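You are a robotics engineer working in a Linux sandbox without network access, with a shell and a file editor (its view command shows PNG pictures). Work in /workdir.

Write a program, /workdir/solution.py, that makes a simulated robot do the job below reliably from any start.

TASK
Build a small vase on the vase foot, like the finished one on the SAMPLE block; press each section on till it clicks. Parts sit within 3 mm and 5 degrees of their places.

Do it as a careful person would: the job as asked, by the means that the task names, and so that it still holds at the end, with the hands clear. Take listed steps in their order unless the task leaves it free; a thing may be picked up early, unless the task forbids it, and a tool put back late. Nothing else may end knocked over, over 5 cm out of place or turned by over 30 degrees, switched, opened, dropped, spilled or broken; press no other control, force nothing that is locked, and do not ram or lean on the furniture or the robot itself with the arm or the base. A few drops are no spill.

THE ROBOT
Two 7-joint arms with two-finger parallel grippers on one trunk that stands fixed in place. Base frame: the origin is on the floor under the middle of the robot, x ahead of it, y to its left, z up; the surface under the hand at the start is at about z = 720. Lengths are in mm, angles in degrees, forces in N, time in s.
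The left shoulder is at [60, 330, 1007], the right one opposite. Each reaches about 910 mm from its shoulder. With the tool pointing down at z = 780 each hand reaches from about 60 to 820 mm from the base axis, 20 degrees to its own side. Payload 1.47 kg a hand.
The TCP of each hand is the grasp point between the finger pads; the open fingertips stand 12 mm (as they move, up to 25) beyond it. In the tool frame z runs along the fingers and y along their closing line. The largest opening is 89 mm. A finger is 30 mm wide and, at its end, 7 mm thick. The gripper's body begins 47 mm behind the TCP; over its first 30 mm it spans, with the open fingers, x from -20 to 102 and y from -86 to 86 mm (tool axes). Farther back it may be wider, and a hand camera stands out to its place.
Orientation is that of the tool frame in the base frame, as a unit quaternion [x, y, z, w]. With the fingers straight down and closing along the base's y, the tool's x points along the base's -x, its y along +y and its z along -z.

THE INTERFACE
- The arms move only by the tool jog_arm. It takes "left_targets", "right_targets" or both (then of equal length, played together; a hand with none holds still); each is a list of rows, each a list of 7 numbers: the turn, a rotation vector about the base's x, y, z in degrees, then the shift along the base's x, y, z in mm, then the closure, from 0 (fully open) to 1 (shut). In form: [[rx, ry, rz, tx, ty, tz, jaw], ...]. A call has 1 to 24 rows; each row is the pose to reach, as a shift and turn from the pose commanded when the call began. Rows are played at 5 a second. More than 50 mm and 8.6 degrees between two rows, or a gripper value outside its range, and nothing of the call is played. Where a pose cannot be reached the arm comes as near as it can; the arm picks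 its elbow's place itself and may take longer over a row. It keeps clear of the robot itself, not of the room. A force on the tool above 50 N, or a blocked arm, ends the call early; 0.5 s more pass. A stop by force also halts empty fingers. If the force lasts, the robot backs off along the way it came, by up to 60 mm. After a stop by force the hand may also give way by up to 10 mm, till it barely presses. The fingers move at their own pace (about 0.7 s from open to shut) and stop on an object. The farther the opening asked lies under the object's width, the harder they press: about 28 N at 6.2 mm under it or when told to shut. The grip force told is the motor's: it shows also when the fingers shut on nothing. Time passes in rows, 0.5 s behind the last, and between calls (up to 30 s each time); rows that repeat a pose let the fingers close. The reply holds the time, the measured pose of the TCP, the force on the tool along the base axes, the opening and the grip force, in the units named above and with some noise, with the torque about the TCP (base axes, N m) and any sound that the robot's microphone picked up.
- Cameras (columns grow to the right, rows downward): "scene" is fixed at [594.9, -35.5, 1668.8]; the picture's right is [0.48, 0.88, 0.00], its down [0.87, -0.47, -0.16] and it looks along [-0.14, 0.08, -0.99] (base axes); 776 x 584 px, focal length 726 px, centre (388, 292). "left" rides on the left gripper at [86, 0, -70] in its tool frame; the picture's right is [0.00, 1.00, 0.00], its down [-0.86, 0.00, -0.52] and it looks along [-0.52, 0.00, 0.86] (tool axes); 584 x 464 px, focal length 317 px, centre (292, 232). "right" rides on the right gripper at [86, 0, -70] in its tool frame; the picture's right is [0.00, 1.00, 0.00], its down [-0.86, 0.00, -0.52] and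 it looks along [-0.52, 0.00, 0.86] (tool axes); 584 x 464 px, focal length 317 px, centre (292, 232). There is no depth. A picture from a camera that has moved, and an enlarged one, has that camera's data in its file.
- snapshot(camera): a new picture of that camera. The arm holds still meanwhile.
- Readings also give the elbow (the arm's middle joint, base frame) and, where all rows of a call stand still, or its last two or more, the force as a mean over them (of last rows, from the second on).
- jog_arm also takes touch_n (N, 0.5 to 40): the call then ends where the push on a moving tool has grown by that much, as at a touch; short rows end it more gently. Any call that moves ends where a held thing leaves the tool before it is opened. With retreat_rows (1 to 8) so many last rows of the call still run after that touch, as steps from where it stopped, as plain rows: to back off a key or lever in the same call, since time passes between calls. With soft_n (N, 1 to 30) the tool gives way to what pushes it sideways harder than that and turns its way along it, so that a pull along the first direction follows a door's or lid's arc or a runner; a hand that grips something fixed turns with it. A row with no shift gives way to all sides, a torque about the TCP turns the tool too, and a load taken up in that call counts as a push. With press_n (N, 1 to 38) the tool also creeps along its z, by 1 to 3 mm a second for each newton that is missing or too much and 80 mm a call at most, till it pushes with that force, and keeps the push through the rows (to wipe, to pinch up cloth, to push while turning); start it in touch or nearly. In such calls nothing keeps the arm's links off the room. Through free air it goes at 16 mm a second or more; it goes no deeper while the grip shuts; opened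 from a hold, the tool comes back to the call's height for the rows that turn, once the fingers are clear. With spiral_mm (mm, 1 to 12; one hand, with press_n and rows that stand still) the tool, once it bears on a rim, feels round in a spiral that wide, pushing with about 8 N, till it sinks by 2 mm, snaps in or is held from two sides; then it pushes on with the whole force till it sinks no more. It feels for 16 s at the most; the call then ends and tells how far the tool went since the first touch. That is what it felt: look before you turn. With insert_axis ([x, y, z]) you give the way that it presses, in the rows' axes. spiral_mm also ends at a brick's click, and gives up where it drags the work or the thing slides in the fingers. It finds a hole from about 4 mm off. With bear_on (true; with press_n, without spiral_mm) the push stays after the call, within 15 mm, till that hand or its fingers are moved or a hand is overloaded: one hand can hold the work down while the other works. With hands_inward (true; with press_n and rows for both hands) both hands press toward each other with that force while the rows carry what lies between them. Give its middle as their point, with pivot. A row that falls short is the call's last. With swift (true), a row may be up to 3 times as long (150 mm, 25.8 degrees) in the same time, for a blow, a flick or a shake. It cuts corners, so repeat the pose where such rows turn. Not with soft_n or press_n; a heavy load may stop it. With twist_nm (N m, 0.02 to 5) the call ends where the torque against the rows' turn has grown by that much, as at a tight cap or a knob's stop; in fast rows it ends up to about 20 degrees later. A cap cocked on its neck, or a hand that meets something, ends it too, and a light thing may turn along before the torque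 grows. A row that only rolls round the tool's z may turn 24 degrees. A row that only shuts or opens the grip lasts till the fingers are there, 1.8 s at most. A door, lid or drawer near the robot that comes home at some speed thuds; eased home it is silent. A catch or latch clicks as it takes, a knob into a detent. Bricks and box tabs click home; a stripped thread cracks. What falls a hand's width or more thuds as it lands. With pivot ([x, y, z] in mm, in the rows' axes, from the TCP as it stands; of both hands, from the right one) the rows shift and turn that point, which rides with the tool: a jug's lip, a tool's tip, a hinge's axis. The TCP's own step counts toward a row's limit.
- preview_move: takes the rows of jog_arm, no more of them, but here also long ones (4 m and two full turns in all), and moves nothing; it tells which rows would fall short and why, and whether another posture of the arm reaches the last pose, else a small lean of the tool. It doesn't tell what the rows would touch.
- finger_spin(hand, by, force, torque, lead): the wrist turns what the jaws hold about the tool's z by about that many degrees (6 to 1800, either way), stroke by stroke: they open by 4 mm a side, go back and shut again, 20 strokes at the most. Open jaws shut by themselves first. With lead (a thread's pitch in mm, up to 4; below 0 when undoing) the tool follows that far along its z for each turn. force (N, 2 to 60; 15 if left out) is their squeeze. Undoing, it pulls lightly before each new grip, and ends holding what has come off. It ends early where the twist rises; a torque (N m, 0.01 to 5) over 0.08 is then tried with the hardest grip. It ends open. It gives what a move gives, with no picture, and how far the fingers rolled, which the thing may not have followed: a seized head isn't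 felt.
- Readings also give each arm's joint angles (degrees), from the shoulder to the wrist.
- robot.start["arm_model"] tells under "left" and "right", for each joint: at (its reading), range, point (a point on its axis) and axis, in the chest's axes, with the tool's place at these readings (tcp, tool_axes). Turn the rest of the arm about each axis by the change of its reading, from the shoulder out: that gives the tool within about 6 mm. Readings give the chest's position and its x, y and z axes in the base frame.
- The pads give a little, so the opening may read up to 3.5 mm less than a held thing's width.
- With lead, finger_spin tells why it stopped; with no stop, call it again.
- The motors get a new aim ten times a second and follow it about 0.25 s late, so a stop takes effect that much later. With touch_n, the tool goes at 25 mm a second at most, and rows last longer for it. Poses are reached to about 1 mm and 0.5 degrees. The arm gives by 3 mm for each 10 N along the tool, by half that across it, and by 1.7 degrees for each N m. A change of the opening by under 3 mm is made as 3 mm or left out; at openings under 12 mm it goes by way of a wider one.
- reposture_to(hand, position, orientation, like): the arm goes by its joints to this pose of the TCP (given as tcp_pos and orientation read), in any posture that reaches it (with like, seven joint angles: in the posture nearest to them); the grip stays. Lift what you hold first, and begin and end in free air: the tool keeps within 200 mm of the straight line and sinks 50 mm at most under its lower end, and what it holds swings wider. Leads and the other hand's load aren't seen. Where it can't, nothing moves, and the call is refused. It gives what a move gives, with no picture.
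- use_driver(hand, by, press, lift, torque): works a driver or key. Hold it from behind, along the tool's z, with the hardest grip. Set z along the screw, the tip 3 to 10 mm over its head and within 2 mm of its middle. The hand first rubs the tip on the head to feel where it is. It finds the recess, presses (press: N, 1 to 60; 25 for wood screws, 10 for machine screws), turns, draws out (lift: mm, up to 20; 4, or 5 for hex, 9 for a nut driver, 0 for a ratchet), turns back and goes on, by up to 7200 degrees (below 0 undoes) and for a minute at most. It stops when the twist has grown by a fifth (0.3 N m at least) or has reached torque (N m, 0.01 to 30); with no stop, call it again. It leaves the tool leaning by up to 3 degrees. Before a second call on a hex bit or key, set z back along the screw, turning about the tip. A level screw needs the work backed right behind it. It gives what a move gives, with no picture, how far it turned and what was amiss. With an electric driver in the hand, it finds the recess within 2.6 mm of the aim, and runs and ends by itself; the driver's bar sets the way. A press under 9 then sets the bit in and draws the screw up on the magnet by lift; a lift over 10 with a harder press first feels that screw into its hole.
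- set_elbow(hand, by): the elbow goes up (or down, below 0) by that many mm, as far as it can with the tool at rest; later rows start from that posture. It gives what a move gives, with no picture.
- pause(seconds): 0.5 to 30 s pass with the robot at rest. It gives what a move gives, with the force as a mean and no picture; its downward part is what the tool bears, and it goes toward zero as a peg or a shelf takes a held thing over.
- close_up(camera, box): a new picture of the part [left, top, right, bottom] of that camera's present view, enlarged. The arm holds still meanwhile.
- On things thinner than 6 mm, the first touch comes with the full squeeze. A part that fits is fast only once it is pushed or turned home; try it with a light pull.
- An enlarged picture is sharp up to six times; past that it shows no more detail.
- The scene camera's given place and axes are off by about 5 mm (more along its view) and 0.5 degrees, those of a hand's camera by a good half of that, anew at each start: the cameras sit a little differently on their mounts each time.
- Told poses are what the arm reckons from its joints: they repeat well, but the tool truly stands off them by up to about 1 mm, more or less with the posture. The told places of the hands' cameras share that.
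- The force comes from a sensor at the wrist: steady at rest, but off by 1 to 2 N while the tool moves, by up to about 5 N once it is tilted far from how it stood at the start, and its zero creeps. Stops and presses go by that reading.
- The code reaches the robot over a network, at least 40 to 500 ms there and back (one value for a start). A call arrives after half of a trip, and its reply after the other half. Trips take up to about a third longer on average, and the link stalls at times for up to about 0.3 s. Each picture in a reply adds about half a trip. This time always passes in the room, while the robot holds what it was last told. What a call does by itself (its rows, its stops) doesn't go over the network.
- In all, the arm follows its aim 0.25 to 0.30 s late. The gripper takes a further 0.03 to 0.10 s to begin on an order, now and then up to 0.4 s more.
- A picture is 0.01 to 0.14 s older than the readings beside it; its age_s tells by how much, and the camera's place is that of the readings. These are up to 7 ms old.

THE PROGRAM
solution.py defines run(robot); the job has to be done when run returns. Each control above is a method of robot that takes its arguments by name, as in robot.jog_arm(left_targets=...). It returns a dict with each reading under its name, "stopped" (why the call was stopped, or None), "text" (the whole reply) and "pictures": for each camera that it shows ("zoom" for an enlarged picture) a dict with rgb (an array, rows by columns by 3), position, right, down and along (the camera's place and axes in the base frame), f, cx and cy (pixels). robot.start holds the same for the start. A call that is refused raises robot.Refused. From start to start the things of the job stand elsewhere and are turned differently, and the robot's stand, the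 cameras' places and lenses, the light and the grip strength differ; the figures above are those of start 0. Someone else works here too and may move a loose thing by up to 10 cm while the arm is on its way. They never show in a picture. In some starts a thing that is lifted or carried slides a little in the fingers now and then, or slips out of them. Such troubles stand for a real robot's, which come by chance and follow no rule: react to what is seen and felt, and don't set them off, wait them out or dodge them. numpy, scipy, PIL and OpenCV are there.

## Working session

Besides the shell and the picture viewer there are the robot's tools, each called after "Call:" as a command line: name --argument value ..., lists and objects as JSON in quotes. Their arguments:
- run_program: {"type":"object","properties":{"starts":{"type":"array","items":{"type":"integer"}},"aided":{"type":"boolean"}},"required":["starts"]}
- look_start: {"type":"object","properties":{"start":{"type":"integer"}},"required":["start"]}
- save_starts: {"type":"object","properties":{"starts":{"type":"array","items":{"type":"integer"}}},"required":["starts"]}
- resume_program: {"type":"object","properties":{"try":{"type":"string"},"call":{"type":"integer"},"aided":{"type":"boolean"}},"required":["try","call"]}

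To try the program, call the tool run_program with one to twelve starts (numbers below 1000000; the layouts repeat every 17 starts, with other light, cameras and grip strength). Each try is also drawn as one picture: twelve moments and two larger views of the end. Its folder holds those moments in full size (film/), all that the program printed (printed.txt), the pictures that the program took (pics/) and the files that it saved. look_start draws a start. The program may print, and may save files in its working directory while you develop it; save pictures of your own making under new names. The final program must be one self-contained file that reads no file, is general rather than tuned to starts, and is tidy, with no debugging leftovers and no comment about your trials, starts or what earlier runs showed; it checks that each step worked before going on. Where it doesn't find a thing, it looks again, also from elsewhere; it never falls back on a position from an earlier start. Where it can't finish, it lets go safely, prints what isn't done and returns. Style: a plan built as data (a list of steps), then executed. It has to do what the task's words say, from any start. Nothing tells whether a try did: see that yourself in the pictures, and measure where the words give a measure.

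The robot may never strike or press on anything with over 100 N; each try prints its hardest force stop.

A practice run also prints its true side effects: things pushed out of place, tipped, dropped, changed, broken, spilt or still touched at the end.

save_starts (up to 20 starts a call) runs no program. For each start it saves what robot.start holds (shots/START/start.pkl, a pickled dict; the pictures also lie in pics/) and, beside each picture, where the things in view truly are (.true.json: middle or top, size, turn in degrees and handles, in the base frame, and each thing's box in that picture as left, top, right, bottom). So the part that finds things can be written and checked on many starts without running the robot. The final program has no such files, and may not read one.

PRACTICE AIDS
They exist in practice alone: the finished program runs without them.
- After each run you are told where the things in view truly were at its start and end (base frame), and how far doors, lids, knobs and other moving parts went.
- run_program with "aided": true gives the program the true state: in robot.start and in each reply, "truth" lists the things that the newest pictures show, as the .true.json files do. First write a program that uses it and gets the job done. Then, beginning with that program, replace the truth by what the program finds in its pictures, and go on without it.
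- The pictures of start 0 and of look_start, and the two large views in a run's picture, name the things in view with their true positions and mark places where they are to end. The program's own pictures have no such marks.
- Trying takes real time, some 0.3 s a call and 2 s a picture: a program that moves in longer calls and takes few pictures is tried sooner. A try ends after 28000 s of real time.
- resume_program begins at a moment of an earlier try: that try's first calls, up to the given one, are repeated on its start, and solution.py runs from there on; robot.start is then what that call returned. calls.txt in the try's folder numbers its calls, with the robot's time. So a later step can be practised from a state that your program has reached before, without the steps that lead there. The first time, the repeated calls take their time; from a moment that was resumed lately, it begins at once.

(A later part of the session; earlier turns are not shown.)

```bash
cd /workdir && cat src/35_survey.py src/50_arm.py
```

```text
# ---------------------------------------------------------------------------
# What stands where on the bench
# ---------------------------------------------------------------------------

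BLOCK_TOP = TABLE_Z + 28.0
SURE, LIKELY, UNCHANGED = 1.0, 0.8, 0.6


class Patch:
    """A patch of brass in an overview, with its close-up and the shapes tried on it."""

    def __init__(self, place, span, area):
        self.place, self.span, self.area = place, span, area
        self.view = None
        self.tried = {}

    def fit(self, shape, rest):
        """(score, part) for a shape that rests here in that way."""
        if (shape, rest) not in self.tried:
            middle = self.view.cast(self.view.project(self.place), (TABLE_Z + rest[1]) * UP)
            directions = [0.0] if abs(rest[0]) > 89 else np.arange(0.0, 360, 10)
            self.tried[shape, rest] = best_fit(self.view, [resting(shape, middle, rest, turn) for turn in directions],
                                               max(self.span / 2 - shape.radius, 0) + 12)
        return self.tried[shape, rest]


def best_fit(view, guesses, reach):
    """(score, part) for the guess that fits best, once it is slid over the table by up to `reach`."""
    score, part = max((match(view, guess, reach) for guess in guesses), key=lambda fit: fit[0])
    sharp = refine([view], [part], np.array([3, 3, 15, 0, 0, 10.0]))
    return score + clarity(view, sharp), view.levelled(sharp, part.middle[2])


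def brass_patches(view, without=()):
    """The patches of brass on the table's near part, leaving out the outlines of the parts `without`."""
    mask = (view.brass_field > 0).astype(np.uint8)
    for part in without:
        mask[cv2.dilate(covered(view, part), disc(3 * view.scale)) > 0] = 0
    closed = cv2.morphologyEx(mask, cv2.MORPH_CLOSE, disc(5 * view.scale))
    patches = []
    for outline in cv2.findContours(closed, cv2.RETR_EXTERNAL, cv2.CHAIN_APPROX_NONE)[0]:
        middle, radius = cv2.minEnclosingCircle(outline)
        place = view.cast(np.array(middle), (TABLE_Z + 15) * UP)
        scale = view.f / ((place - view.eye) @ view.axes[:, 2])
        patch = Patch(place, 2 * radius / scale, cv2.contourArea(cv2.convexHull(outline)) / scale ** 2)
        reach = min(apart(place, shoulder_of(side)) for side in SIDES)
        if 70 < patch.area < 14000 and patch.span < 260 and reach < 920 and place[0] > 100:
            patches.append(patch)
    return patches


def find_sample(view):
    """The finished vase on its block, or None: the best fit among the big patches that border on wood."""
    shape, found = vase(len(SECTIONS)), [(0.3, None)]
    for patch in brass_patches(view):
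        if patch.area > 1800:
            middle = view.cast(view.project(patch.place), (BLOCK_TOP + 100) * UP)
            score, part = match(view, match(view, Part(shape, middle - 100 * UP), 70)[1], 20)
            around = np.round(view.project(part.base + 38 * heading(np.arange(0.0, 360, 10)))).astype(int)
            columns, rows = np.clip(around, 0, view.size - 1).T
            if view.wood[rows, columns].mean() > 0.12:
                found.append((score, part))
    return max(found, key=lambda entry: entry[0])[1]


def find_clutter(view):
    """Places of low things that are not of brass: what is wooden, or far darker or brighter than the table."""
    grey = np.log(cv2.GaussianBlur(view.rgb.mean(2), (0, 0), 1.0) + 8)
    window = np.ones((round(45 * view.scale),) * 2, np.uint8)
    odd = np.maximum(*(cv2.morphologyEx(grey, hat, window) for hat in (cv2.MORPH_BLACKHAT, cv2.MORPH_TOPHAT)))
    near_brass = cv2.dilate(view.brass_field, disc(24 * view.scale)) > 0
    mask = view.wood & (grey > grey.mean() - 1) | (odd > 0.65) & ~near_brass
    rows, columns = np.nonzero(cv2.morphologyEx(mask.astype(np.uint8), cv2.MORPH_OPEN, disc(1)))
    return view.cast(np.stack([columns, rows], 1), (CLUTTER_TOP - 8) * UP)


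def distance_map(points):
    """Per cell of the table: how far it lies outside the area that the points cover, below 0 within it."""
    taken = np.zeros(MAP_CELLS, np.uint8)
    taken[map_cells(points)] = 1
    taken = cv2.morphologyEx(taken, cv2.MORPH_CLOSE, disc(2))
    return (ndimage.distance_transform_edt(1 - taken) - ndimage.distance_transform_edt(taken)) * MAP_CELL


class Bench:
    """What is known of the table: the loose sections, the vase so far, the sample and the clutter."""

    def __init__(self, robot):
        self.scene = Camera(robot, "scene")
        self.built = 1
        self.loose, self.stack, self.sample = {}, None, None
        self.first_clutter, self.clutter = None, None
        self.places = []    # where sections have stood
        self.errors = []    # (place, the scene camera's error there)
        self.doubts = []    # parts that were not as they had seemed
        self.snags = []     # hand poses at which a grip has failed

    def scene_error(self, points):
        """What to add to points from the scene camera, going by what the hand cameras found nearby."""
        if not self.errors:
            return np.zeros(3)
        places, errors = np.array(self.errors).transpose(1, 0, 2)
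        weights = 1 / (apart(points[..., None, :], places) ** 2 + 60.0 ** 2)
        return weights @ errors / weights.sum(-1, keepdims=True)

    def note(self, part):
        """Takes in a hand camera's measure of a loose section or of the vase."""
        old = self.loose.get(part.shape) or self.stack
        error = (part.middle - old.middle) * [1, 1, 0]
        if np.linalg.norm(error) < (8 if self.errors else 25):
            self.errors.append((old.middle, self.scene_error(old.middle) + error))
        if part.shape in self.loose:
            self.loose[part.shape] = part
        else:
            self.stack = self.stack.moved(error)

    def doubt(self, part):
        self.doubts.append(part)
        self.loose.pop(part.shape, None)

    def set_built(self, count):
        self.built, self.stack = count, Part(vase(count), self.stack.base)

    def survey(self, camera):
        """Takes in all that a camera shows; what it does not show is taken to be where it was.

        Tells whether the vase was seen.
        """
        view, fixed = camera.overview(), camera is self.scene

        def corrected(part, sign=1):
            return part and part.moved(sign * fixed * self.scene_error(part.middle))

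        sample = find_sample(view) if fixed or not self.sample else None
        sample = sample or corrected(self.sample, -1)
        stack = self.stack and still_there(camera, corrected(self.stack, -1), sample)
        tall = [part for part in (sample, stack) if part]
        shapes = SECTIONS[self.built:] + [vase(self.built)] * (not stack)
        found = recognise(camera, brass_patches(view, tall), shapes, tall, self.doubts)
        stack = found.pop(vase(self.built), stack)
        self.sample, self.stack = corrected(sample), corrected(stack) or self.stack
        self.loose.update({shape: corrected(part) for shape, part in found.items()})
        self.places += [part.middle for part in self.loose.values()
                        if all(apart(part.middle, place) > 20 for place in self.places)]
        if fixed:
            clutter = find_clutter(view)
            self.first_clutter = clutter if self.first_clutter is None else self.first_clutter
            clutter = np.vstack([self.first_clutter, clutter])
            self.clutter = distance_map(clutter + self.scene_error(clutter))
        return bool(stack)

    def obstacles(self, without=None):
        """Everything on the table but the loose section `without`."""
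        margin = 3.0 if self.errors else 15.0
        columns = [part.column(margin) for shape, part in self.loose.items() if shape is not without]
        for whole in (self.stack, self.sample):
            if whole:
                columns += [[*whole.base[:2], shape.radius + margin, whole.base[2] + level + shape.height]
                            for shape, level in zip(SECTIONS, LEVELS) if level < whole.shape.seat]
        return Obstacles(np.array(columns).reshape(-1, 4), self.clutter, np.array(self.places), self.snags)

    def free_spots(self, shape, side, near):
        """A few roomy spots in easy reach of a hand; they lie between places where parts stood, so on the table."""
        places = np.array([*self.places, self.stack.base])
        spots = (0.45 * (places[:, None] + places) + 0.1 * places.mean(0)).reshape(-1, 3) * [1, 1, 0] + TABLE_Z * UP
        room = self.clutter[map_cells(spots)]
        for column in self.obstacles(shape).columns:
            room = np.minimum(room, apart(spots, column) - column[2] - 50 * (column[3] > TABLE_Z + 70))
        merit = np.minimum(room, 70) - apart(spots, near) / 15 - np.abs(apart(spots, shoulder_of(side)) - 480) / 8
        chosen = []
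        for spot in spots[np.argsort(-merit)]:
            if len(chosen) < 3 and all(apart(spot, other) > 40 for other in chosen):
                chosen.append(spot)
        return chosen


def still_there(camera, part, screen):
    """An upright part as the camera shows it now, if that is about where it was; else None."""
    view = camera.close_up(part.middle, 100 + part.shape.height / 3)
    view.screens += [screen] if screen else []
    score, found = best_fit(view, [part], 10)
    log("   stack", score)
    return found if score > UNCHANGED else None


def recognise(camera, patches, shapes, screens, doubts):
    """Shares out the shapes among the patches: the sure upright ones first, then those left in any way."""
    for patch in patches:
        patch.view = camera.close_up(patch.place, max(1.3 * patch.span, 120))
        patch.view.screens += screens
    found = {}

    def merit(fit):
        score, part = fit
        doubted = sum(part.shape is other.shape and apart(part.middle, other.middle) < 15 and part.axis @ other.axis > 0.9
                      for other in doubts)
        return score - 0.15 * doubted + 0.15 * (part.shape.height > 100)

    def share_out(fits, least):
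        for fit in sorted(fits, key=merit, reverse=True):
            part = fit[1]
            free = all(apart(part.middle, other.middle) > 0.75 * (part.shape.radius + other.shape.radius)
                       for other in found.values())
            if merit(fit) > least and free and part.shape not in found:
                found[part.shape] = part
                log("   found", part.shape.name, fit[0], part.lean)

    def explained(patch):
        return any(np.linalg.norm(patch.view.project(part.middle) - patch.view.project(patch.place)) / patch.view.scale
                   + patch.span / 2 < max(part.shape.radius, part.shape.height / 2) + 14 for part in found.values())

    unsure = {part.shape for part in doubts}
    share_out([patch.fit(shape, shape.rests[0]) for patch in patches for shape in shapes if shape not in unsure], SURE)
    share_out([patch.fit(shape, rest) for patch in patches if not explained(patch)
               for shape in shapes if shape not in found
               for rest in (shape.rests if shape in SECTIONS else shape.rests[:1])], LIKELY)
    return found


# ---------------------------------------------------------------------------
# One arm with its hand and camera
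# ---------------------------------------------------------------------------

@dataclass
class Fingers:
    """The two fingers, as something that hides things from the hand's camera."""
    position: np.ndarray
    axes: np.ndarray
    opening: float

    def hides(self, points, eye):
        toward = unit(eye - points)
        first = np.maximum(np.sum((self.position - points) * toward, 1, keepdims=True) - 45, 0.5)
        rays = (points + toward * first)[:, None] + toward[:, None] * np.arange(110.0)[:, None]
        x, y, z = np.moveaxis((rays - self.position) @ self.axes, -1, 0)
        back, aside = finger_tip(self.opening) - z, np.abs(y) - self.opening / 2
        thickness = np.interp(back, [0, 33, 60], [8.5, 20, 56])
        return ((np.abs(x) < PAD_HALF_WIDTH + 1) & (back > -1) & (aside > -0.6) & (aside < thickness)).any(1)


class HandCamera(Camera):
    """A hand's camera; its place is reckoned from the hand's, with the error of its mount once that is measured."""

    def __init__(self, arm):
        super().__init__(arm.robot, arm.side)
        self.arm = arm
        self.place = (np.array(self.lens["position"]) - arm.position) @ arm.axes
        self.axes = arm.axes.T @ camera_axes(self.lens)
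        self.mount, self.calibrated = np.zeros(6), False

    def view_from(self, picture, position, axes, focus):
        view = View(picture, position + axes @ self.place, axes @ self.axes, focus).remounted(self.mount)
        view.screens.append(Fingers(position, axes, self.arm.opening))
        if self.arm.held:
            view.screens.append(self.arm.held.carried_to(position, axes))
        return view

    def view_of(self, picture, focus):
        return self.view_from(picture, self.arm.position, camera_axes(picture) @ self.axes.T, focus)

    def foreseen(self, focus):
        return self.view_from(self.lens, self.arm.position, self.arm.axes, focus)


class Arm:
    def __init__(self, robot, side):
        self.robot, self.side = robot, side
        self.reply = robot.start
        self.asked_opening = MAX_OPENING
        self.aim = self.position  # where the hand was told to be; the joints' steps scatter it about that
        self.yaw = 0.0
        self.held = None          # the part between the fingers, in the tool frame
        self.grip_width = None    # the opening at which it was gripped
        self.taken_at = None      # the pose at which it left the table
        self.free_force = None    # the force read just before it touched the vase
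        self.low = False          # whether the fingers may be down among things
        self.clicks = self.pops = 0    # joints heard to close and to spring open
        self.parked = False
        self.camera = HandCamera(self)

    def reading(self, name):
        return np.array(self.reply[f"{self.side}_{name}"], float)

    @property
    def position(self):
        return self.reading("tcp_pos")

    @property
    def axes(self):
        return Rotation.from_quat(self.reading("orientation")).as_matrix()

    @property
    def opening(self):
        return float(self.reading("gripper_width"))

    @property
    def force(self):
        return self.reading("wrist_force")

    @property
    def pose(self):
        axes = self.axes
        yaw = self.yaw + wrap(azimuth(axes[:, 1]) + 90 - self.yaw)
        return np.array([*self.position, yaw, np.degrees(np.arctan2(axes[2, 0], -axes[2, 2]))])

    @property
    def load(self):
        """The held part, in the base frame."""
        return self.held.carried_to(self.position, self.axes)

    @property
    def spheres(self):
        """What must stay clear of things: the hand and what it holds."""
        return np.vstack([hand_spheres(self.opening), *([load_spheres(self.held)] if self.held else [])])

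    @property
    def grips(self):
        """Whether the fingers still have what they took."""
        return bool(self.held) and abs(self.opening - self.grip_width) < 3

    def take(self, reply, aim):
        self.reply = reply
        miss = self.position - aim
        self.aim = aim + 0.35 * miss if np.linalg.norm(miss) < 1.5 and not reply["stopped"] else self.position
        self.yaw = self.pose[3]
        self.clicks += str(reply.get("heard")).count("snap")
        self.pops += str(reply.get("heard")).count("pop")

    def jog(self, rows, **options):
        """Plays rows of (turn, shift); tells whether they ran to their end."""
        jaw = float(np.clip(1 - self.asked_opening / MAX_OPENING, 0, 1))
        targets = [[*map(float, row), jaw] for row in rows]
        self.parked = False
        self.take(self.robot.jog_arm(**{f"{self.side}_targets": targets}, **options), self.aim + targets[-1][3:6])
        return not self.reply["stopped"] and "out of reach" not in self.reply["text"]

    def move(self, waypoints, step=40.0, **options):
        """Goes through the waypoints in straight lines; tells whether it got there."""
        corners = [self.pose, *np.reshape(waypoints, (-1, 5))]
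        poses = np.concatenate([between(a, b, step, 7.0) for a, b in zip(corners, corners[1:])] + [corners[-1][None]])
        for first in range(0, len(poses), 22):
            part = poses[first:first + 22]
            turns = Rotation.from_matrix(tool_axes(part) @ self.axes.T).as_rotvec(degrees=True)
            if not self.jog(np.hstack([turns, part[:, :3] - self.aim]), **options):
                return False
        return True

    def nudge(self, shift, step=20.0, **options):
        """Shifts the hand's aim without turning it, which also works while it bears on something."""
        count = int(np.clip(np.ceil(np.linalg.norm(shift) / step), 1, 22))
        return self.jog([[0, 0, 0, *(np.array(shift) * min(k / count, 1))] for k in range(1, count + 3)], **options)

    def set_opening(self, opening):
        self.asked_opening = min(opening, MAX_OPENING)
        self.jog([[0] * 6] * 3)

    def reposture(self, pose):
        """Goes by the joints to a pose high above the table, elbow up and wrist unwound."""
        outward = azimuth(pose[:3] - shoulder_of(self.side)) * -SIDES[self.side]
        self.yaw = pose[3]
        self.take(self.robot.reposture_to(
            hand=self.side, position=pose[:3].tolist(), like=[float(outward), -20, 0, 118, 0, 85, 0],
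            orientation=Rotation.from_matrix(tool_axes(pose)).as_quat().tolist()), pose[:3])
```

```bash
cd /workdir && cat src/60_grips.py
```

```text
# ---------------------------------------------------------------------------
# Grips, and the choice among them
# ---------------------------------------------------------------------------

SPIGOT, GIRTH, ENDS = "spigot", "girth", "ends"
SPARE_OPENING = 11.0


def is_upright(part):
    return part.lean < 10


def direction_of(part):
    """The azimuth that the top of a lying part points to; 0 for one that stands on either end."""
    return 0.0 if abs(part.axis[2]) > 0.98 else azimuth(part.axis)


def grip_width(shape, style):
    return {SPIGOT: 2 * shape.spigot, GIRTH: 2 * shape.radius, ENDS: shape.height}[style]


def grip_poses(part, style, yaws, tilts):
    """The hand's poses for a style of grip."""
    poses = np.column_stack([np.zeros((len(yaws), 3)), yaws, tilts])
    axes, shape = tool_axes(poses), part.shape
    tip = finger_tip(grip_width(shape, style))
    if style == SPIGOT:
        up = part.axis @ axes
        slant = np.degrees(np.arctan2(up[:, 0], -up[:, 2]))
        inset = np.interp(slant, [5, 10, 20, 30, 45, 80], [PAD_HALF_WIDTH, 9, 5, 3, 0, -9])
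        point = part.at(shape.seat + (0.2 if is_upright(part) else 0.9))
        in_tool = [-PAD_HALF_WIDTH, 0, tip] + inset[:, None] * np.cross(up, [0, 1, 0])
    else:
        point = part.middle if style == ENDS else part.at(shape.outer[shape.outer[:, 0].argmax(), 1])
        sine, cosine = np.abs(np.sin(np.radians(tilts))) + 1e-6, np.cos(np.radians(tilts))
        room = point[2] - part.skin()[:, 2].min() - (5 if is_upright(part) else 1.8)
        aside = np.clip((8 * cosine + PAD_HALF_WIDTH * sine - room) / sine, 0, 9)
        depth = np.minimum((room - (PAD_HALF_WIDTH - aside) * sine) / cosine, 15)
        in_tool = np.column_stack([-np.sign(tilts) * aside, 0 * depth, tip - depth])
    return shifted(poses, point - np.einsum("nij,nj->ni", axes, in_tool))


def holding_poses(held, place, yaws):
    """The hand's poses that hold a part upright with its base at a place."""
    tilt = np.degrees(np.arctan2(held.axis[0], -held.axis[2]))
    poses = np.column_stack([np.zeros((len(yaws), 3)), yaws, np.full(len(yaws), tilt)])
    return shifted(poses, place - tool_axes(poses) @ held.base)


def load_spheres(held):
    """Rows of (x, y, z, radius) that enclose a held part."""
    skin = held.skin().reshape(len(held.shape.outer), -1, 3)[[0, -4, -1]].reshape(-1, 3)
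    return np.column_stack([skin[::2], np.ones(len(skin[::2]))])


def yaws_about(side, place):
    return azimuth(place - shoulder_of(side)) + np.arange(-165.0, 181, 15)


@dataclass
class Grip:
    """A way to take a part as it was seen."""
    side: str
    style: str
    part: Part
    pose: np.ndarray
    skew: float    # by how much the closing fingers turn a lying part
    cost: float = 0.0

    @property
    def width(self):
        return grip_width(self.part.shape, self.style)

    @property
    def span(self):
        """The opening at which the fingers meet the part."""
        across = (self.part.skin() - self.pose[:3]) @ tool_axes(self.pose)[:, 1]
        return self.width if self.style == SPIGOT else 2 * np.abs(across).max()

    @property
    def opening(self):
        return min(self.span + SPARE_OPENING, MAX_OPENING)

    @property
    def held(self):
        return self.part.moved(0, UP * self.skew).seen_from(self.pose[:3], tool_axes(self.pose))

    def pose_for(self, part):
        """The pose for the same grip on the part as it is seen now."""
        yaw = self.pose[3] + wrap(direction_of(part) - direction_of(self.part))
        return grip_poses(part, self.style, np.array([yaw]), self.pose[4:])[0]


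def possible_grips(side, part, style, obstacles, skews=(0,)):
    """The grips of a style that this hand can reach, the best one for each lean of the fingers."""
    outward = azimuth(part.middle - shoulder_of(side))
    if abs(part.axis[2]) > 0.98:
        fans = {0: yaws_about(side, part.middle)} if style != ENDS else {}
        tilts = [0.0, 12, 20, 28, 36, 44] + [-12, -25] * (style == GIRTH)
    else:
        turns = np.array({SPIGOT: [0], GIRTH: [0, 180], ENDS: [-90, 90]}[style])
        fans = {skew: outward + wrap(direction_of(part) + turns + skew - outward)
                for skew in (skews if style != SPIGOT else [0])}
        tilts = [max(90 - part.lean - more, 0) for more in (0, 20, 40)] if style == SPIGOT else [-25.0, -12, 0, 12, 24, 36, 48]
    best = {}
    for tilt in set(tilts):
        for skew, yaws in fans.items():
            poses = grip_poses(part, style, yaws, np.full(len(yaws), tilt))
            spheres = hand_spheres(Grip(side, style, part, poses[0], skew).opening)
            costs = np.maximum(*(obstacles.cost(side, shifted(poses, UP * rise), spheres) for rise in (0, TRAVEL_HEIGHT)))
            costs += abs(tilt) / 15 + abs(skew) / 8 + np.abs(yaws - outward) / 200
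            for snag in obstacles.snags:
                likeness = np.cos(np.radians(yaws - snag[3])) ** 2 * np.exp(-abs(tilt - snag[4]) / 60)
                costs += 3 * likeness * (apart(poses, snag) < 20)
            if costs.min() < (best[tilt].cost if tilt in best else np.inf):
                best[tilt] = Grip(side, style, part, poses[costs.argmin()], skew, costs.min())
    return list(best.values())


def mounting_style(shape):
    return GIRTH if shape is MOUTH else SPIGOT


def best_yaw(side, held, width, place, obstacles):
    """(cost, yaw) for the hand that lowers a held part to a place."""
    yaws = yaws_about(side, place)
    poses = holding_poses(held, place, yaws)
    costs = np.maximum(*(obstacles.cost(side, shifted(poses, UP * rise), hand_spheres(width + 8)) for rise in (0, 35)))
    costs += np.abs(yaws - azimuth(place - shoulder_of(side))) / 200
    return costs.min(), yaws[costs.argmin()]


def best_mount(bench, part, handicaps):
    """(cost, grip) for the best grip with which one hand can take a part and set it on the vase."""
    obstacles, place = bench.obstacles(part.shape), bench.stack.at(bench.stack.shape.seat)
    return min(((grip.cost + handicaps[side] + best_yaw(side, grip.held, grip.width, place, obstacles)[0], grip)
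                for side in SIDES for grip in possible_grips(side, part, mounting_style(part.shape), obstacles)),
               key=lambda option: option[0], default=(np.inf, None))


def possible_releases(side, held, width, spot, obstacles):
    """The ways for a hand to set its load down at a spot, other than upside down: (cost, pose, the part at rest)."""
    yaws, tilts = yaws_about(side, spot), np.arange(-36.0, 57)
    elevations = 90 - angle_between(tool_axes(tilts[:, None] * [0, 0, 0, 0, 1]) @ held.axis, UP)
    spheres = np.vstack([hand_spheres(width + SPARE_OPENING), load_spheres(held)])
    for rest in held.shape.rests[:-1]:
        misses = np.abs(elevations - rest[0])
        k = (misses + 0.1 * np.abs(tilts)).argmin()
        if misses[k] > 20:
            continue
        poses = np.column_stack([np.zeros((len(yaws), 3)), yaws, np.full(len(yaws), tilts[k])])
        loads = [held.carried_to(0 * UP, axes) for axes in tool_axes(poses)]
        poses[:, :2] = [spot[:2] - load.middle[:2] for load in loads]
        poses[:, 2] = TABLE_Z - loads[0].skin()[:, 2].min()
        costs = np.maximum(*(obstacles.cost(side, shifted(poses, UP * rise), spheres) for rise in (0.5, TRAVEL_HEIGHT)))
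        costs += misses[k] / 4 + abs(tilts[k]) / 15 + np.abs(yaws - yaws.mean()) / 200
        for cost, pose, load in zip(costs, poses, loads):
            if np.isfinite(cost):
                yield cost, pose, resting(held.shape, spot, rest, azimuth(load.axis))


def best_release(bench, side, held, width, near, handicaps):
    """(cost, pose) for setting a load down so that it is easiest to mount afterwards."""
    obstacles = bench.obstacles(held.shape)
    releases = [release for spot in bench.free_spots(held.shape, side, near)
                for release in possible_releases(side, held, width, spot, obstacles)]
    return min(((cost + min(best_mount(bench, part, handicaps)[0], 12 + part.lean / 10), pose)
                for cost, pose, part in sorted(releases, key=lambda release: release[0])[:40]),
               key=lambda option: option[0], default=(np.inf, None))


def best_move(bench, part, handicaps):
    """(cost, grip) for the best grip with which to put a part where, or how, it is easier to mount."""
    obstacles, best = bench.obstacles(part.shape), (np.inf, None)
    grips = [(grip.cost + handicaps[side], grip) for side in SIDES for style in (SPIGOT, GIRTH, ENDS)
             for grip in possible_grips(side, part, style, obstacles, (0, -15, 15, -30, 30))]
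    for cost, grip in sorted(grips, key=lambda option: option[0]):
        if cost + 4 < best[0]:
            cost += best_release(bench, grip.side, grip.held, grip.width, part.middle, handicaps)[0]
            best = min(best, (cost, grip), key=lambda option: option[0])
    return best


def best_press(bench, handicaps):
    """How two fingers can best bear on the vase's top: (side, opening, the top as seen from the tool, yaw).

    They bear most steadily when flat, with their ends or their sides.
    """
    head, options = head_of(bench.stack).shape, []
    opening = 2 * (head.outer[-1, 0] - 4.5)
    for side in SIDES:
        for tilt in (0, 12, 30, 50, 75, 90):
            contact = np.array([-PAD_HALF_WIDTH * (tilt > 0), 0, finger_tip(opening) - 17 * (tilt == 90)])
            top = Part(head, contact, tool_axes(np.array([0, 0, 0, 0, tilt]))[2])
            cost, yaw = best_yaw(side, top, opening, bench.stack.top + UP * 12, bench.obstacles())
            options.append((cost + 8 * (tilt % 90 > 0) + tilt / 90 + handicaps[side], side, opening, top, yaw))
    cost, *press = min(options, key=lambda option: option[0])
    if not np.isfinite(cost):
        raise Trouble("no hand reaches the top of the vase")
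    return press
```

```bash
cd /workdir && cat src/70_skills.py
```

```text
# ---------------------------------------------------------------------------
# The work
# ---------------------------------------------------------------------------

CLEAR_ENOUGH = 0.25
MOST_PRESS = 36.0
ATTEMPTS = 8
AWKWARD = 5.5
LOOK_ALIKES = (COLLAR, BEAD, THROAT)

# (yaw from straight out, tilt, camera's angle off the vertical, distance)
ROUND_VIEWS = [(0, 0, 25, 200), (-90, 0, 10, 190), (-90, 0, 38, 140), (-40, 28, 0, 190), (0, 28, 12, 135),
               (40, 28, -8, 160), (90, 0, 38, 140), (90, 0, 10, 190)]
# (bearing from the shoulder toward the robot's middle, distance) of poses that overlook the table
LOOKOUTS = [(-35, 420), (5, 420), (45, 420), (-10, 620), (25, 620)]
# (toward the camera, sideways): where to try a section on its spigot, from where it seems to be
ENTRY_OFFSETS = [(0, 0), (0, 0), (0.6, 0), (-0.6, 0), (0, 0.6), (0, -0.6), (1.2, 0), (-1.2, 0)]


class Builder:
    def __init__(self, robot):
        self.arms = {side: Arm(robot, side) for side in SIDES}
        self.bench = Bench(robot)
        self.rng = np.random.default_rng(0)

    def heard(self):
        """(clicks, pops) of joints since the last section went home."""
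        return np.sum([(arm.clicks, arm.pops) for arm in self.arms.values()], 0)

    def handicaps(self):
        """What speaks against each hand: its camera may still have to be measured."""
        return {side: 1.5 * (not arm.camera.calibrated) for side, arm in self.arms.items()}

    # --- getting about ---

    def travel(self, arm, goal):
        """Takes the hand, and what it holds, to a pose through free air."""
        for other in self.arms.values():
            if other is not arm:
                self.park(other)
        self.follow_route(arm, goal)

    def follow_route(self, arm, goal):
        route = find_route(arm.side, arm.pose, goal, arm.spheres, self.bench.obstacles(), bool(arm.held), self.rng)
        if route is None:
            raise Trouble(f"the {arm.side} hand has no clear way")
        self.go(arm, route, 25.0 if arm.held else 45.0)

    def go(self, arm, waypoints, step=20.0, **options):
        if not arm.move(waypoints, step, **options):
            raise Trouble(f"the {arm.side} hand stopped short: {arm.reply['stopped'] or 'out of reach'}")

    def park(self, arm):
        if arm.parked:
            return
        if self.bench.clutter is None:
            arm.nudge(UP * max(1100 - arm.position[2], 0), 40.0)
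        else:
            self.follow_route(arm, parking_pose(arm.side))
        if self.bench.clutter is None or np.abs(arm.reading("joint angles")[[2, 4, 6]]).max() > 25:
            arm.reposture(parking_pose(arm.side))
        arm.parked = True

    def park_both(self):
        for arm in self.arms.values():
            self.park(arm)

    # --- looking ---

    def look_over(self, wanted=None):
        """Surveys the bench with both hands out of the way, then with their cameras until nothing is missing."""
        bench = self.bench
        self.park_both()
        vase_seen = bench.survey(bench.scene)
        log("survey", {s.name: (p.middle.round(), p.lean.round()) for s, p in bench.loose.items()}, bench.stack and bench.stack.base)
        if vase_seen and wanted and wanted not in bench.loose and self.lies_on_vase(wanted):
            return
        lookouts = [(side, np.array([*(shoulder_of(side) + distance * heading(-way * bearing))[:2], 1080, -way * bearing, 25]))
                    for side, way in SIDES.items() for bearing, distance in LOOKOUTS]
        last_known = bench.doubts[-1].middle if bench.doubts else bench.scene.foreseen(UP).eye
        for side, pose in sorted(lookouts, key=lambda lookout: apart(lookout[1][:3], last_known)):
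            if vase_seen and wanted in (None, *bench.loose) and (bench.sample or bench.errors):
                return
            self.arms[side].asked_opening = MAX_OPENING
            self.travel(self.arms[side], pose)
            vase_seen |= bench.survey(self.arms[side].camera)
            log("search", side, pose, {s.name: (p.middle.round(), p.lean.round()) for s, p in bench.loose.items()}, vase_seen)
        if not vase_seen or wanted not in (None, *bench.loose):
            raise Trouble(f"the {wanted.name if vase_seen else 'vase'} is nowhere to be seen")

    def lies_on_vase(self, shape):
        """Looks whether a section that left the fingers has come down on its spigot, and if so counts it as put on."""
        bench = self.bench
        if not any(part.shape is shape for part in bench.doubts):
            return False
        bench.set_built(bench.built + 1)
        try:
            arm, pose_over = self.plan_press()
            self.travel(arm, self.viewpoints(arm, pose_over(bench.stack), head_of(bench.stack))[0])
            self.sight(arm, head_of(bench.stack), 4)
            return True
        except Trouble:
            bench.set_built(bench.built - 1)
            return False

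    def sight(self, arm, part, reach, least=CLEAR_ENOUGH):
        """Finds a part in a close-up of the hand's camera, within `reach` of where it should be: (view, part)."""
        head = head_of(part)
        view = arm.camera.close_up(head.middle, 2.6 * head.shape.radius + 2 * reach + 24)
        alone = reach > 10 and head.base[2] < TABLE_Z + 20
        turns = [0] if abs(part.axis[2]) > 0.98 else [-8, -4, 0, 4, 8]
        rises = [0] if arm.camera.calibrated else range(-9, 10, 3)

        def fit(guess):
            guesses = [view.levelled(guess, guess.middle[2] + rise).moved(0, UP * turn) for rise in rises for turn in turns]
            found = max((match(view, guess, reach, alone) for guess in guesses), key=lambda fit: fit[0])[1]
            found = refine([view], [found], np.array([3, 3, 3, 0, 0, 5.0]))
            return clarity(view, found), found

        sure, found = fit(part)
        rivals = [fit(Part(shape, found.base, found.axis))[0] for shape in LOOK_ALIKES
                  if alone and part.shape in LOOK_ALIKES and shape is not part.shape and shape in SECTIONS[self.bench.built:]]
        log("sight", head.shape.name, found.base, found.base - part.base, sure, np.array(rivals), view=view, part=found)
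        if sure < max([least, *rivals]):
            self.bench.doubt(part)
            raise Trouble(f"the {part.shape.name} is not where it seemed to be")
        return view, found

    def viewpoints(self, arm, near, part):
        """Poses beside `near` from which the camera sees a part whole and from well above, the best first."""
        poses = np.array([shifted(near, way * aside + UP * rise) for way in heading(near[3] + np.arange(0.0, 360, 45))
                          for aside in (15, 35, 60, 110) for rise in (10, 40)])
        obstacles = self.bench.obstacles()
        poses[:, 2] += np.maximum(TRAVEL_HEIGHT - obstacles.check(arm.side, poses, arm.spheres)[2], 0)
        costs = obstacles.cost(arm.side, poses, arm.spheres)
        ring = heading(np.arange(0.0, 360, 30))
        marks = np.vstack([part.top + ring * 5, part.top + ring * (part.shape.radius + 6), part.middle + ring * part.shape.radius])
        for k in np.nonzero(np.isfinite(costs))[0]:
            view = arm.camera.view_from(arm.camera.lens, poses[k, :3], tool_axes(poses[k]), part.middle)
            shown = (np.abs(view.project(marks) - view.size / 2) < view.size / 2).all(1)
            for screen in view.screens:
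                shown &= ~screen.hides(marks, view.eye)
            costs[k] += (12 * (1 - shown.mean()) + angle_between(unit(view.eye - part.top), UP) / 12
                         + abs(np.linalg.norm(poses[k, :3] - near[:3]) - 55) / 40)
        if not np.isfinite(costs.min()):
            raise Trouble(f"the {arm.side} camera cannot get a view of the {part.shape.name}")
        return poses[np.argsort(costs)[:np.isfinite(costs).sum()]]

    def approach(self, arm, part, pose_over):
        """Brings the hand to `pose_over(part)`, measuring the part on the way and from there.

        Gives its uppermost section: the last view tells in which direction that lies, both views how far.
        Each time that the part has been missed, another viewpoint is taken.
        """
        viewpoints = self.viewpoints(arm, pose_over(part), head_of(part))
        misses = sum(doubted.shape is part.shape for doubted in self.bench.doubts)
        self.travel(arm, viewpoints[2 * misses % min(len(viewpoints), 9)])
        if arm.held:
            self.check_load(arm)
        first_view, first = self.sight(arm, part, 14)
        part = first_view.levelled(first, part.middle[2])
        self.bench.note(part)
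        self.travel(arm, pose_over(part))
        if arm.held:
            self.check_load(arm)
        view, second = self.sight(arm, part, 2.5, 0.6 * CLEAR_ENOUGH)
        tilt = 3.0 if not is_upright(part) else 0.3 if part.shape.height > 60 else 0.0
        both = head_of(refine([first_view, view], [first, second], np.array([2, 2, 0.1, tilt, tilt, 3]), (0.5, 0.4)))
        sightline = unit(both.middle - view.eye)
        head = both.moved(view.cast(view.project(head_of(second).middle), both.middle, sightline) - both.middle)
        head = refine([view], [head], np.array([1, 1, 0, 0, 0, 0]), (0.5, 0.4), frame_about(sightline))
        log("both", head.top, head.top - both.top, head.axis, clarity(first_view, head), clarity(view, head), truth=head.shape.name)
        return head

    def poses_around(self, arm, point):
        """Poses in easy reach from which the open hand's camera sees a point from different sides."""
        yaw, tilt, slant, distance = np.array(ROUND_VIEWS, float).T
        yaw += azimuth(point - shoulder_of(arm.side))
        eyes = point + distance[:, None] * (heading(yaw) * np.sin(np.radians(slant))[:, None]
                                            + UP * np.cos(np.radians(slant))[:, None])
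        poses = np.column_stack([eyes, yaw, tilt])
        poses = shifted(poses, -tool_axes(poses) @ arm.camera.place)
        strain, gap, height = self.bench.obstacles().check(arm.side, poses, hand_spheres(MAX_OPENING))
        return poses[(strain < 0.85) & (gap > 8) & (height > 35)]

    def calibrate(self, arm):
        """Measures how the hand's camera sits on its mount, by looking at one upright part from several sides."""
        arm.set_opening(MAX_OPENING)
        upright = [part for part in [*self.bench.loose.values(), head_of(self.bench.stack)] if is_upright(part)]
        part = max(upright, key=lambda part: len(self.poses_around(arm, part.top)) + self.rng.random()
                   + 1.5 * (part.shape in (CUP, SHOULDER, CONE)) + (part.shape in self.bench.loose))
        height, views, fits = part.base[2], [], []
        for k in range(len(ROUND_VIEWS)):
            poses = self.poses_around(arm, part.top)
            if k >= len(poses):
                break
            self.travel(arm, poses[k])
            view, fit = self.sight(arm, part, 9 if views else 26)
            part = part if views else view.levelled(fit, part.middle[2])
            if clarity(view, fit) > 1.5 * CLEAR_ENOUGH:
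                views.append(view)
                fits.append(fit)
        if len(views) < 3:
            raise Trouble(f"the {arm.side} camera has too few views of the {part.shape.name}")
        mount, part = fit_mount(views, fits, height)
        misses = [np.linalg.norm(view.remounted(mount).project(part.top) - view.project(fit.top)) / view.scale
                  for view, fit in zip(views, fits)]
        log("mount", mount, part.base, np.array(misses), truth=part.shape.name)
        if max(misses) > 1.1:
            raise Trouble(f"the views of the {part.shape.name} do not agree")
        arm.camera.mount, arm.camera.calibrated = mount, True
        self.bench.note(part)

    def check_load(self, arm):
        """Looks at the held part and takes note of how it lies between the fingers."""
        load = arm.load
        view = arm.camera.close_up(load.middle, 2.6 * load.shape.radius + 36)
        view.screens.pop()
        slid = [load.moved(-UP * sag, arm.axes[:, 1] * turn) for sag in (0, 4, 8) for turn in range(-36, 37, 6)]
        fits = []
        for guesses, reach in (([load], 3), (slid, 12)):
            found = max((match(view, guess, reach, False, unit(view.eye - load.middle)) for guess in guesses),
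                        key=lambda fit: fit[0])[1]
            found = refine([view], [found], np.array([1, 0.5, 1, 1, 2, 0]), frame=arm.axes)
            fits.append((clarity(view, found), found))
            if fits[-1][0] > 0.42:
                break
        sure, found = max(fits, key=lambda fit: fit[0])
        held = found.seen_from(arm.position, arm.axes)
        log("load", held.base - arm.held.base, held.axis - arm.held.axis, clarity(view, load), [round(f[0], 2) for f in fits],
            arm.opening, view=view, part=found, truth=load.shape.name)
        if sure < CLEAR_ENOUGH:
            raise Trouble(f"the {load.shape.name} does not lie in the fingers as it should")
        arm.held = held

    # --- handling ---

    def pick(self, grip):
        """Takes a part off the table and lifts it."""
        arm, shape = self.arms[grip.side], grip.part.shape
        arm.asked_opening = max(grip.opening, 50)

        def pose_over(part, gap=14.0):
            pose = grip.pose_for(part)
            x, _, z = tool_axes(pose)[2]
            lowest = pose[2] + z * finger_tip(grip.width) - abs(x) * PAD_HALF_WIDTH
            return shifted(pose, UP * (part.column()[3] - lowest + gap))

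        part = self.approach(arm, grip.part, pose_over)
        pose = grip.pose_for(part)
        arm.asked_opening, arm.low = grip.opening, True
        self.go(arm, pose_over(part, 4.0), 8.0)
        for _ in range(2):
            arm.move(pose, 2.5, touch_n=5)
            if abs(arm.position[2] - pose[2]) < 0.5:
                break
        log("down", arm.position - pose[:3], arm.force, arm.reply["stopped"])
        arrived = np.linalg.norm(arm.position - pose[:3]) < 2.5
        if arrived:
            arm.set_opening(0)
            log("grip", arm.opening, grip.width, arm.position - pose[:3], arm.force, arm.reading("finger_force"))
        if not arrived or not grip.width - (2.5 if grip.style == SPIGOT else 6) < arm.opening < grip.span + 1.5:
            self.bench.snags.append(pose)
            raise Trouble(f"the fingers did not {'close on' if arrived else 'get down to'} the {shape.name}")
        held = part.moved(0, UP * grip.skew).seen_from(arm.position, arm.axes)
        arm.held, arm.grip_width, arm.taken_at = held.moved([0, -held.middle[1], 0]), arm.opening, arm.pose
        del self.bench.loose[shape]
        self.go(arm, shifted(arm.pose, UP * TRAVEL_HEIGHT), 15.0)

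    def set_down(self, arm):
        """Puts the held part on the table where it will be easy to take again, or else back where it was."""
        _, pose = best_release(self.bench, arm.side, arm.held, arm.opening, arm.position, self.handicaps())
        log("set down", _, pose)
        pose = arm.taken_at if pose is None else pose
        self.travel(arm, shifted(pose, UP * 30))
        if arm.nudge(-UP * 22, 4.0, touch_n=4):
            arm.nudge(-UP * 12, 0.7, touch_n=3)
        log("put", arm.position - pose[:3], arm.force, arm.reply["stopped"])
        self.bench.loose[arm.held.shape] = arm.load
        self.let_go(arm)

    def let_go(self, arm):
        """Opens the fingers a little, unless they are open already, and lifts them clear."""
        if arm.asked_opening == 0:
            arm.set_opening(arm.opening + SPARE_OPENING)
        arm.held = None
        clear = shifted(arm.pose, UP * 35)
        if not arm.move(clear, 8.0):
            self.go(arm, clear, 8.0)
        arm.low = False

    def take_up(self, shape):
        """Gets a section into a hand that can set it on the vase, putting it elsewhere first if need be.

        Gives that arm, or None if the section proves to lie on the vase already.
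        """
        moves = 0
        while moves < 5:
            self.look_over(shape)
            if shape not in self.bench.loose:
                return None
            arm, grip, direct = self.choose_grip(shape, 2.0 * moves)
            if not arm.camera.calibrated:
                self.calibrate(arm)
                continue
            self.pick(grip)
            if direct:
                return arm
            self.set_down(arm)
            moves += 1
        raise Trouble(f"the {shape.name} will not lie so that a hand can set it on the vase")

    def choose_grip(self, shape, impatience):
        """(arm, grip, whether that grip serves for setting the section on the vase)."""
        part = self.bench.loose[shape]
        cost, grip = best_mount(self.bench, part, self.handicaps())
        cost -= impatience
        detour, other_grip = best_move(self.bench, part, self.handicaps()) if cost > AWKWARD else (np.inf, None)
        log("choose", cost, grip and (grip.side, grip.pose), detour, other_grip and (other_grip.side, other_grip.style, other_grip.pose))
        if not np.isfinite(min(cost, detour)):
            raise Trouble(f"no hand can get a grip on the {shape.name}")
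        direct = cost < detour + 1
        grip = grip if direct else other_grip
        return self.arms[grip.side], grip, direct

    def slide_on(self, arm):
        """Lowers the held section until its socket is over the vase's spigot."""
        bench, shape = self.bench, arm.held.shape
        yaw = best_yaw(arm.side, arm.held, arm.opening, bench.stack.at(bench.stack.shape.seat), bench.obstacles())[1]

        def pose_over(stack, rise=12.0):
            return holding_poses(arm.held, stack.top + UP * rise, [yaw])[0]

        log("yaw", yaw, pose_over(bench.stack))
        for toward, sideways in ENTRY_OFFSETS:
            stack = self.approach(arm, bench.stack, pose_over)
            self.go(arm, shifted(pose_over(stack, 2.5), toward * heading(yaw) + sideways * heading(yaw + 90)), 8.0)
            log("over", arm.position - pose_over(stack, 2.5)[:3], arm.force, arm.reading("joint angles"))
            arm.free_force = arm.force
            for touch in (3.5, 6.0):
                touched = not arm.nudge(-UP * 15, 0.6, touch_n=touch)
                depth = stack.top[2] - arm.load.base[2]
                log("entered", depth, arm.position - pose_over(stack, 2.5)[:3], arm.force - arm.free_force, touched, arm.reply.get("heard"))
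                if not touched or not arm.grips:
                    raise Trouble(f"the {shape.name} did not come to rest on the vase")
                if depth > 3.5:
                    return
            self.go(arm, shifted(arm.pose, UP * 14), 5.0)
        raise Trouble(f"the {shape.name} did not slide onto the {head_of(bench.stack).shape.name}")

    def plan_press(self):
        """The arm that can best press on the vase's top with its fingertips, and its pose over a vase."""
        handicaps = {side: 3 * handicap + self.arms[side].parked for side, handicap in self.handicaps().items()}
        side, opening, top, yaw = best_press(self.bench, handicaps)
        self.arms[side].asked_opening = opening
        return self.arms[side], lambda stack, rise=14.0: holding_poses(top, stack.top + UP * rise, [yaw])[0]

    def touch_top(self):
        """Sets two fingertips on the top of the vase; gives that arm."""
        arm, pose_over = self.plan_press()
        opening, arm.asked_opening = arm.asked_opening, max(arm.asked_opening, 40)
        stack = self.approach(arm, self.bench.stack, pose_over)
        arm.set_opening(opening)
        self.go(arm, pose_over(stack, 7.0), 8.0)
        arm.free_force, arm.low = arm.force, True
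        touched = not arm.nudge(-UP * 14, 0.6, touch_n=3.5)
        log("touch", arm.position - pose_over(stack, 0)[:3], arm.force - arm.free_force, touched)
        if not touched:
            raise Trouble("the fingertips missed the top of the vase")
        return arm

    def press(self, arm):
        """Bears down, step by step, until the joint clicks; then eases off and lifts the hand clear.

        A joint that has clicked and popped, and then takes the full force in silence, is shut again.
        """
        arm.held = None
        start, aim = arm.position, np.zeros(3)
        for _ in range(24):
            push, (clicks, pops) = arm.force - arm.free_force, self.heard()
            log("  press", arm.position - start, push, arm.reply.get("heard"), arm.opening)
            if clicks > pops or push[2] > MOST_PRESS or start[2] - arm.position[2] > 8:
                break
            shift = (start - arm.position) * [0.7, 0.7, 0] - (3.5 if push[2] < 11 else 2.2) * UP
            aim += shift
            arm.nudge(shift, 1.8)
        arm.nudge(-aim + UP * (arm.position[2] - start[2]), 4.0)
        log("eased", arm.position - start, arm.force - arm.free_force)
        if clicks and push[2] > MOST_PRESS:
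            arm.pops -= pops
        self.let_go(arm)

    def recover(self):
        """Empties both hands gently and lifts them clear."""
        for arm in self.arms.values():
            if arm.held:
                log("recover", arm.opening, arm.position, arm.load.base)
                arm.nudge(UP * 15, 5.0)
                if arm.grips:
                    self.set_down(arm)
                else:
                    self.bench.doubt(arm.load)
            if arm.low:
                self.let_go(arm)

    # --- the steps of the plan ---

    def put_on(self, shape):
        """Sets a section on the spigot of the one before it."""
        arm = self.take_up(shape)
        if arm:
            self.slide_on(arm)
            self.bench.set_built(self.bench.built + 1)

    def press_home(self, shape):
        """Presses the uppermost section down until it clicks, and lets go.

        The hand that brought a section by its spigot bears on its seat; otherwise two fingertips press on its top.
        """
        arm = next((arm for arm in self.arms.values() if arm.held), None)
        if arm and mounting_style(shape) == SPIGOT:
            self.press(arm)
        elif arm:
            self.let_go(arm)
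            self.press(self.touch_top())
        elif np.subtract(*self.heard()) < 1:
            self.look_over()
            self.press(self.touch_top())
        if np.subtract(*self.heard()) < 1:
            raise Trouble(f"the {shape.name} did not click")
        for arm in self.arms.values():
            arm.clicks = arm.pops = 0


# ---------------------------------------------------------------------------
# The plan
# ---------------------------------------------------------------------------

@dataclass
class Step:
    title: str
    action: object
    arguments: tuple = ()


PLAN = [Step(f"{title} the {shape.name}", action, (shape,)) for shape in SECTIONS[1:]
        for title, action in (("put on", Builder.put_on), ("press home", Builder.press_home))]
WITHDRAW = Step("take the hands clear", Builder.park_both)


def carry_out(robot, builder, step):
    """Tries a step, clearing up after each trouble; tells whether it was done."""
    for attempt in range(ATTEMPTS):
        log("=====", step.title, attempt)
        try:
            if attempt or step is WITHDRAW:
                builder.recover()
            step.action(builder, *step.arguments)
            return True
        except (Trouble, robot.Refused) as trouble:
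            print(f"{step.title}: {trouble}")
    return False


def run(robot):
    builder = Builder(robot)
    to_do = list(PLAN)
    while to_do and carry_out(robot, builder, to_do[0]):
        del to_do[0]
    if not carry_out(robot, builder, WITHDRAW):
        to_do.append(WITHDRAW)
    print("Not done: " + "; ".join(step.title for step in to_do) if to_do else "The vase is built; every section clicked.")
```

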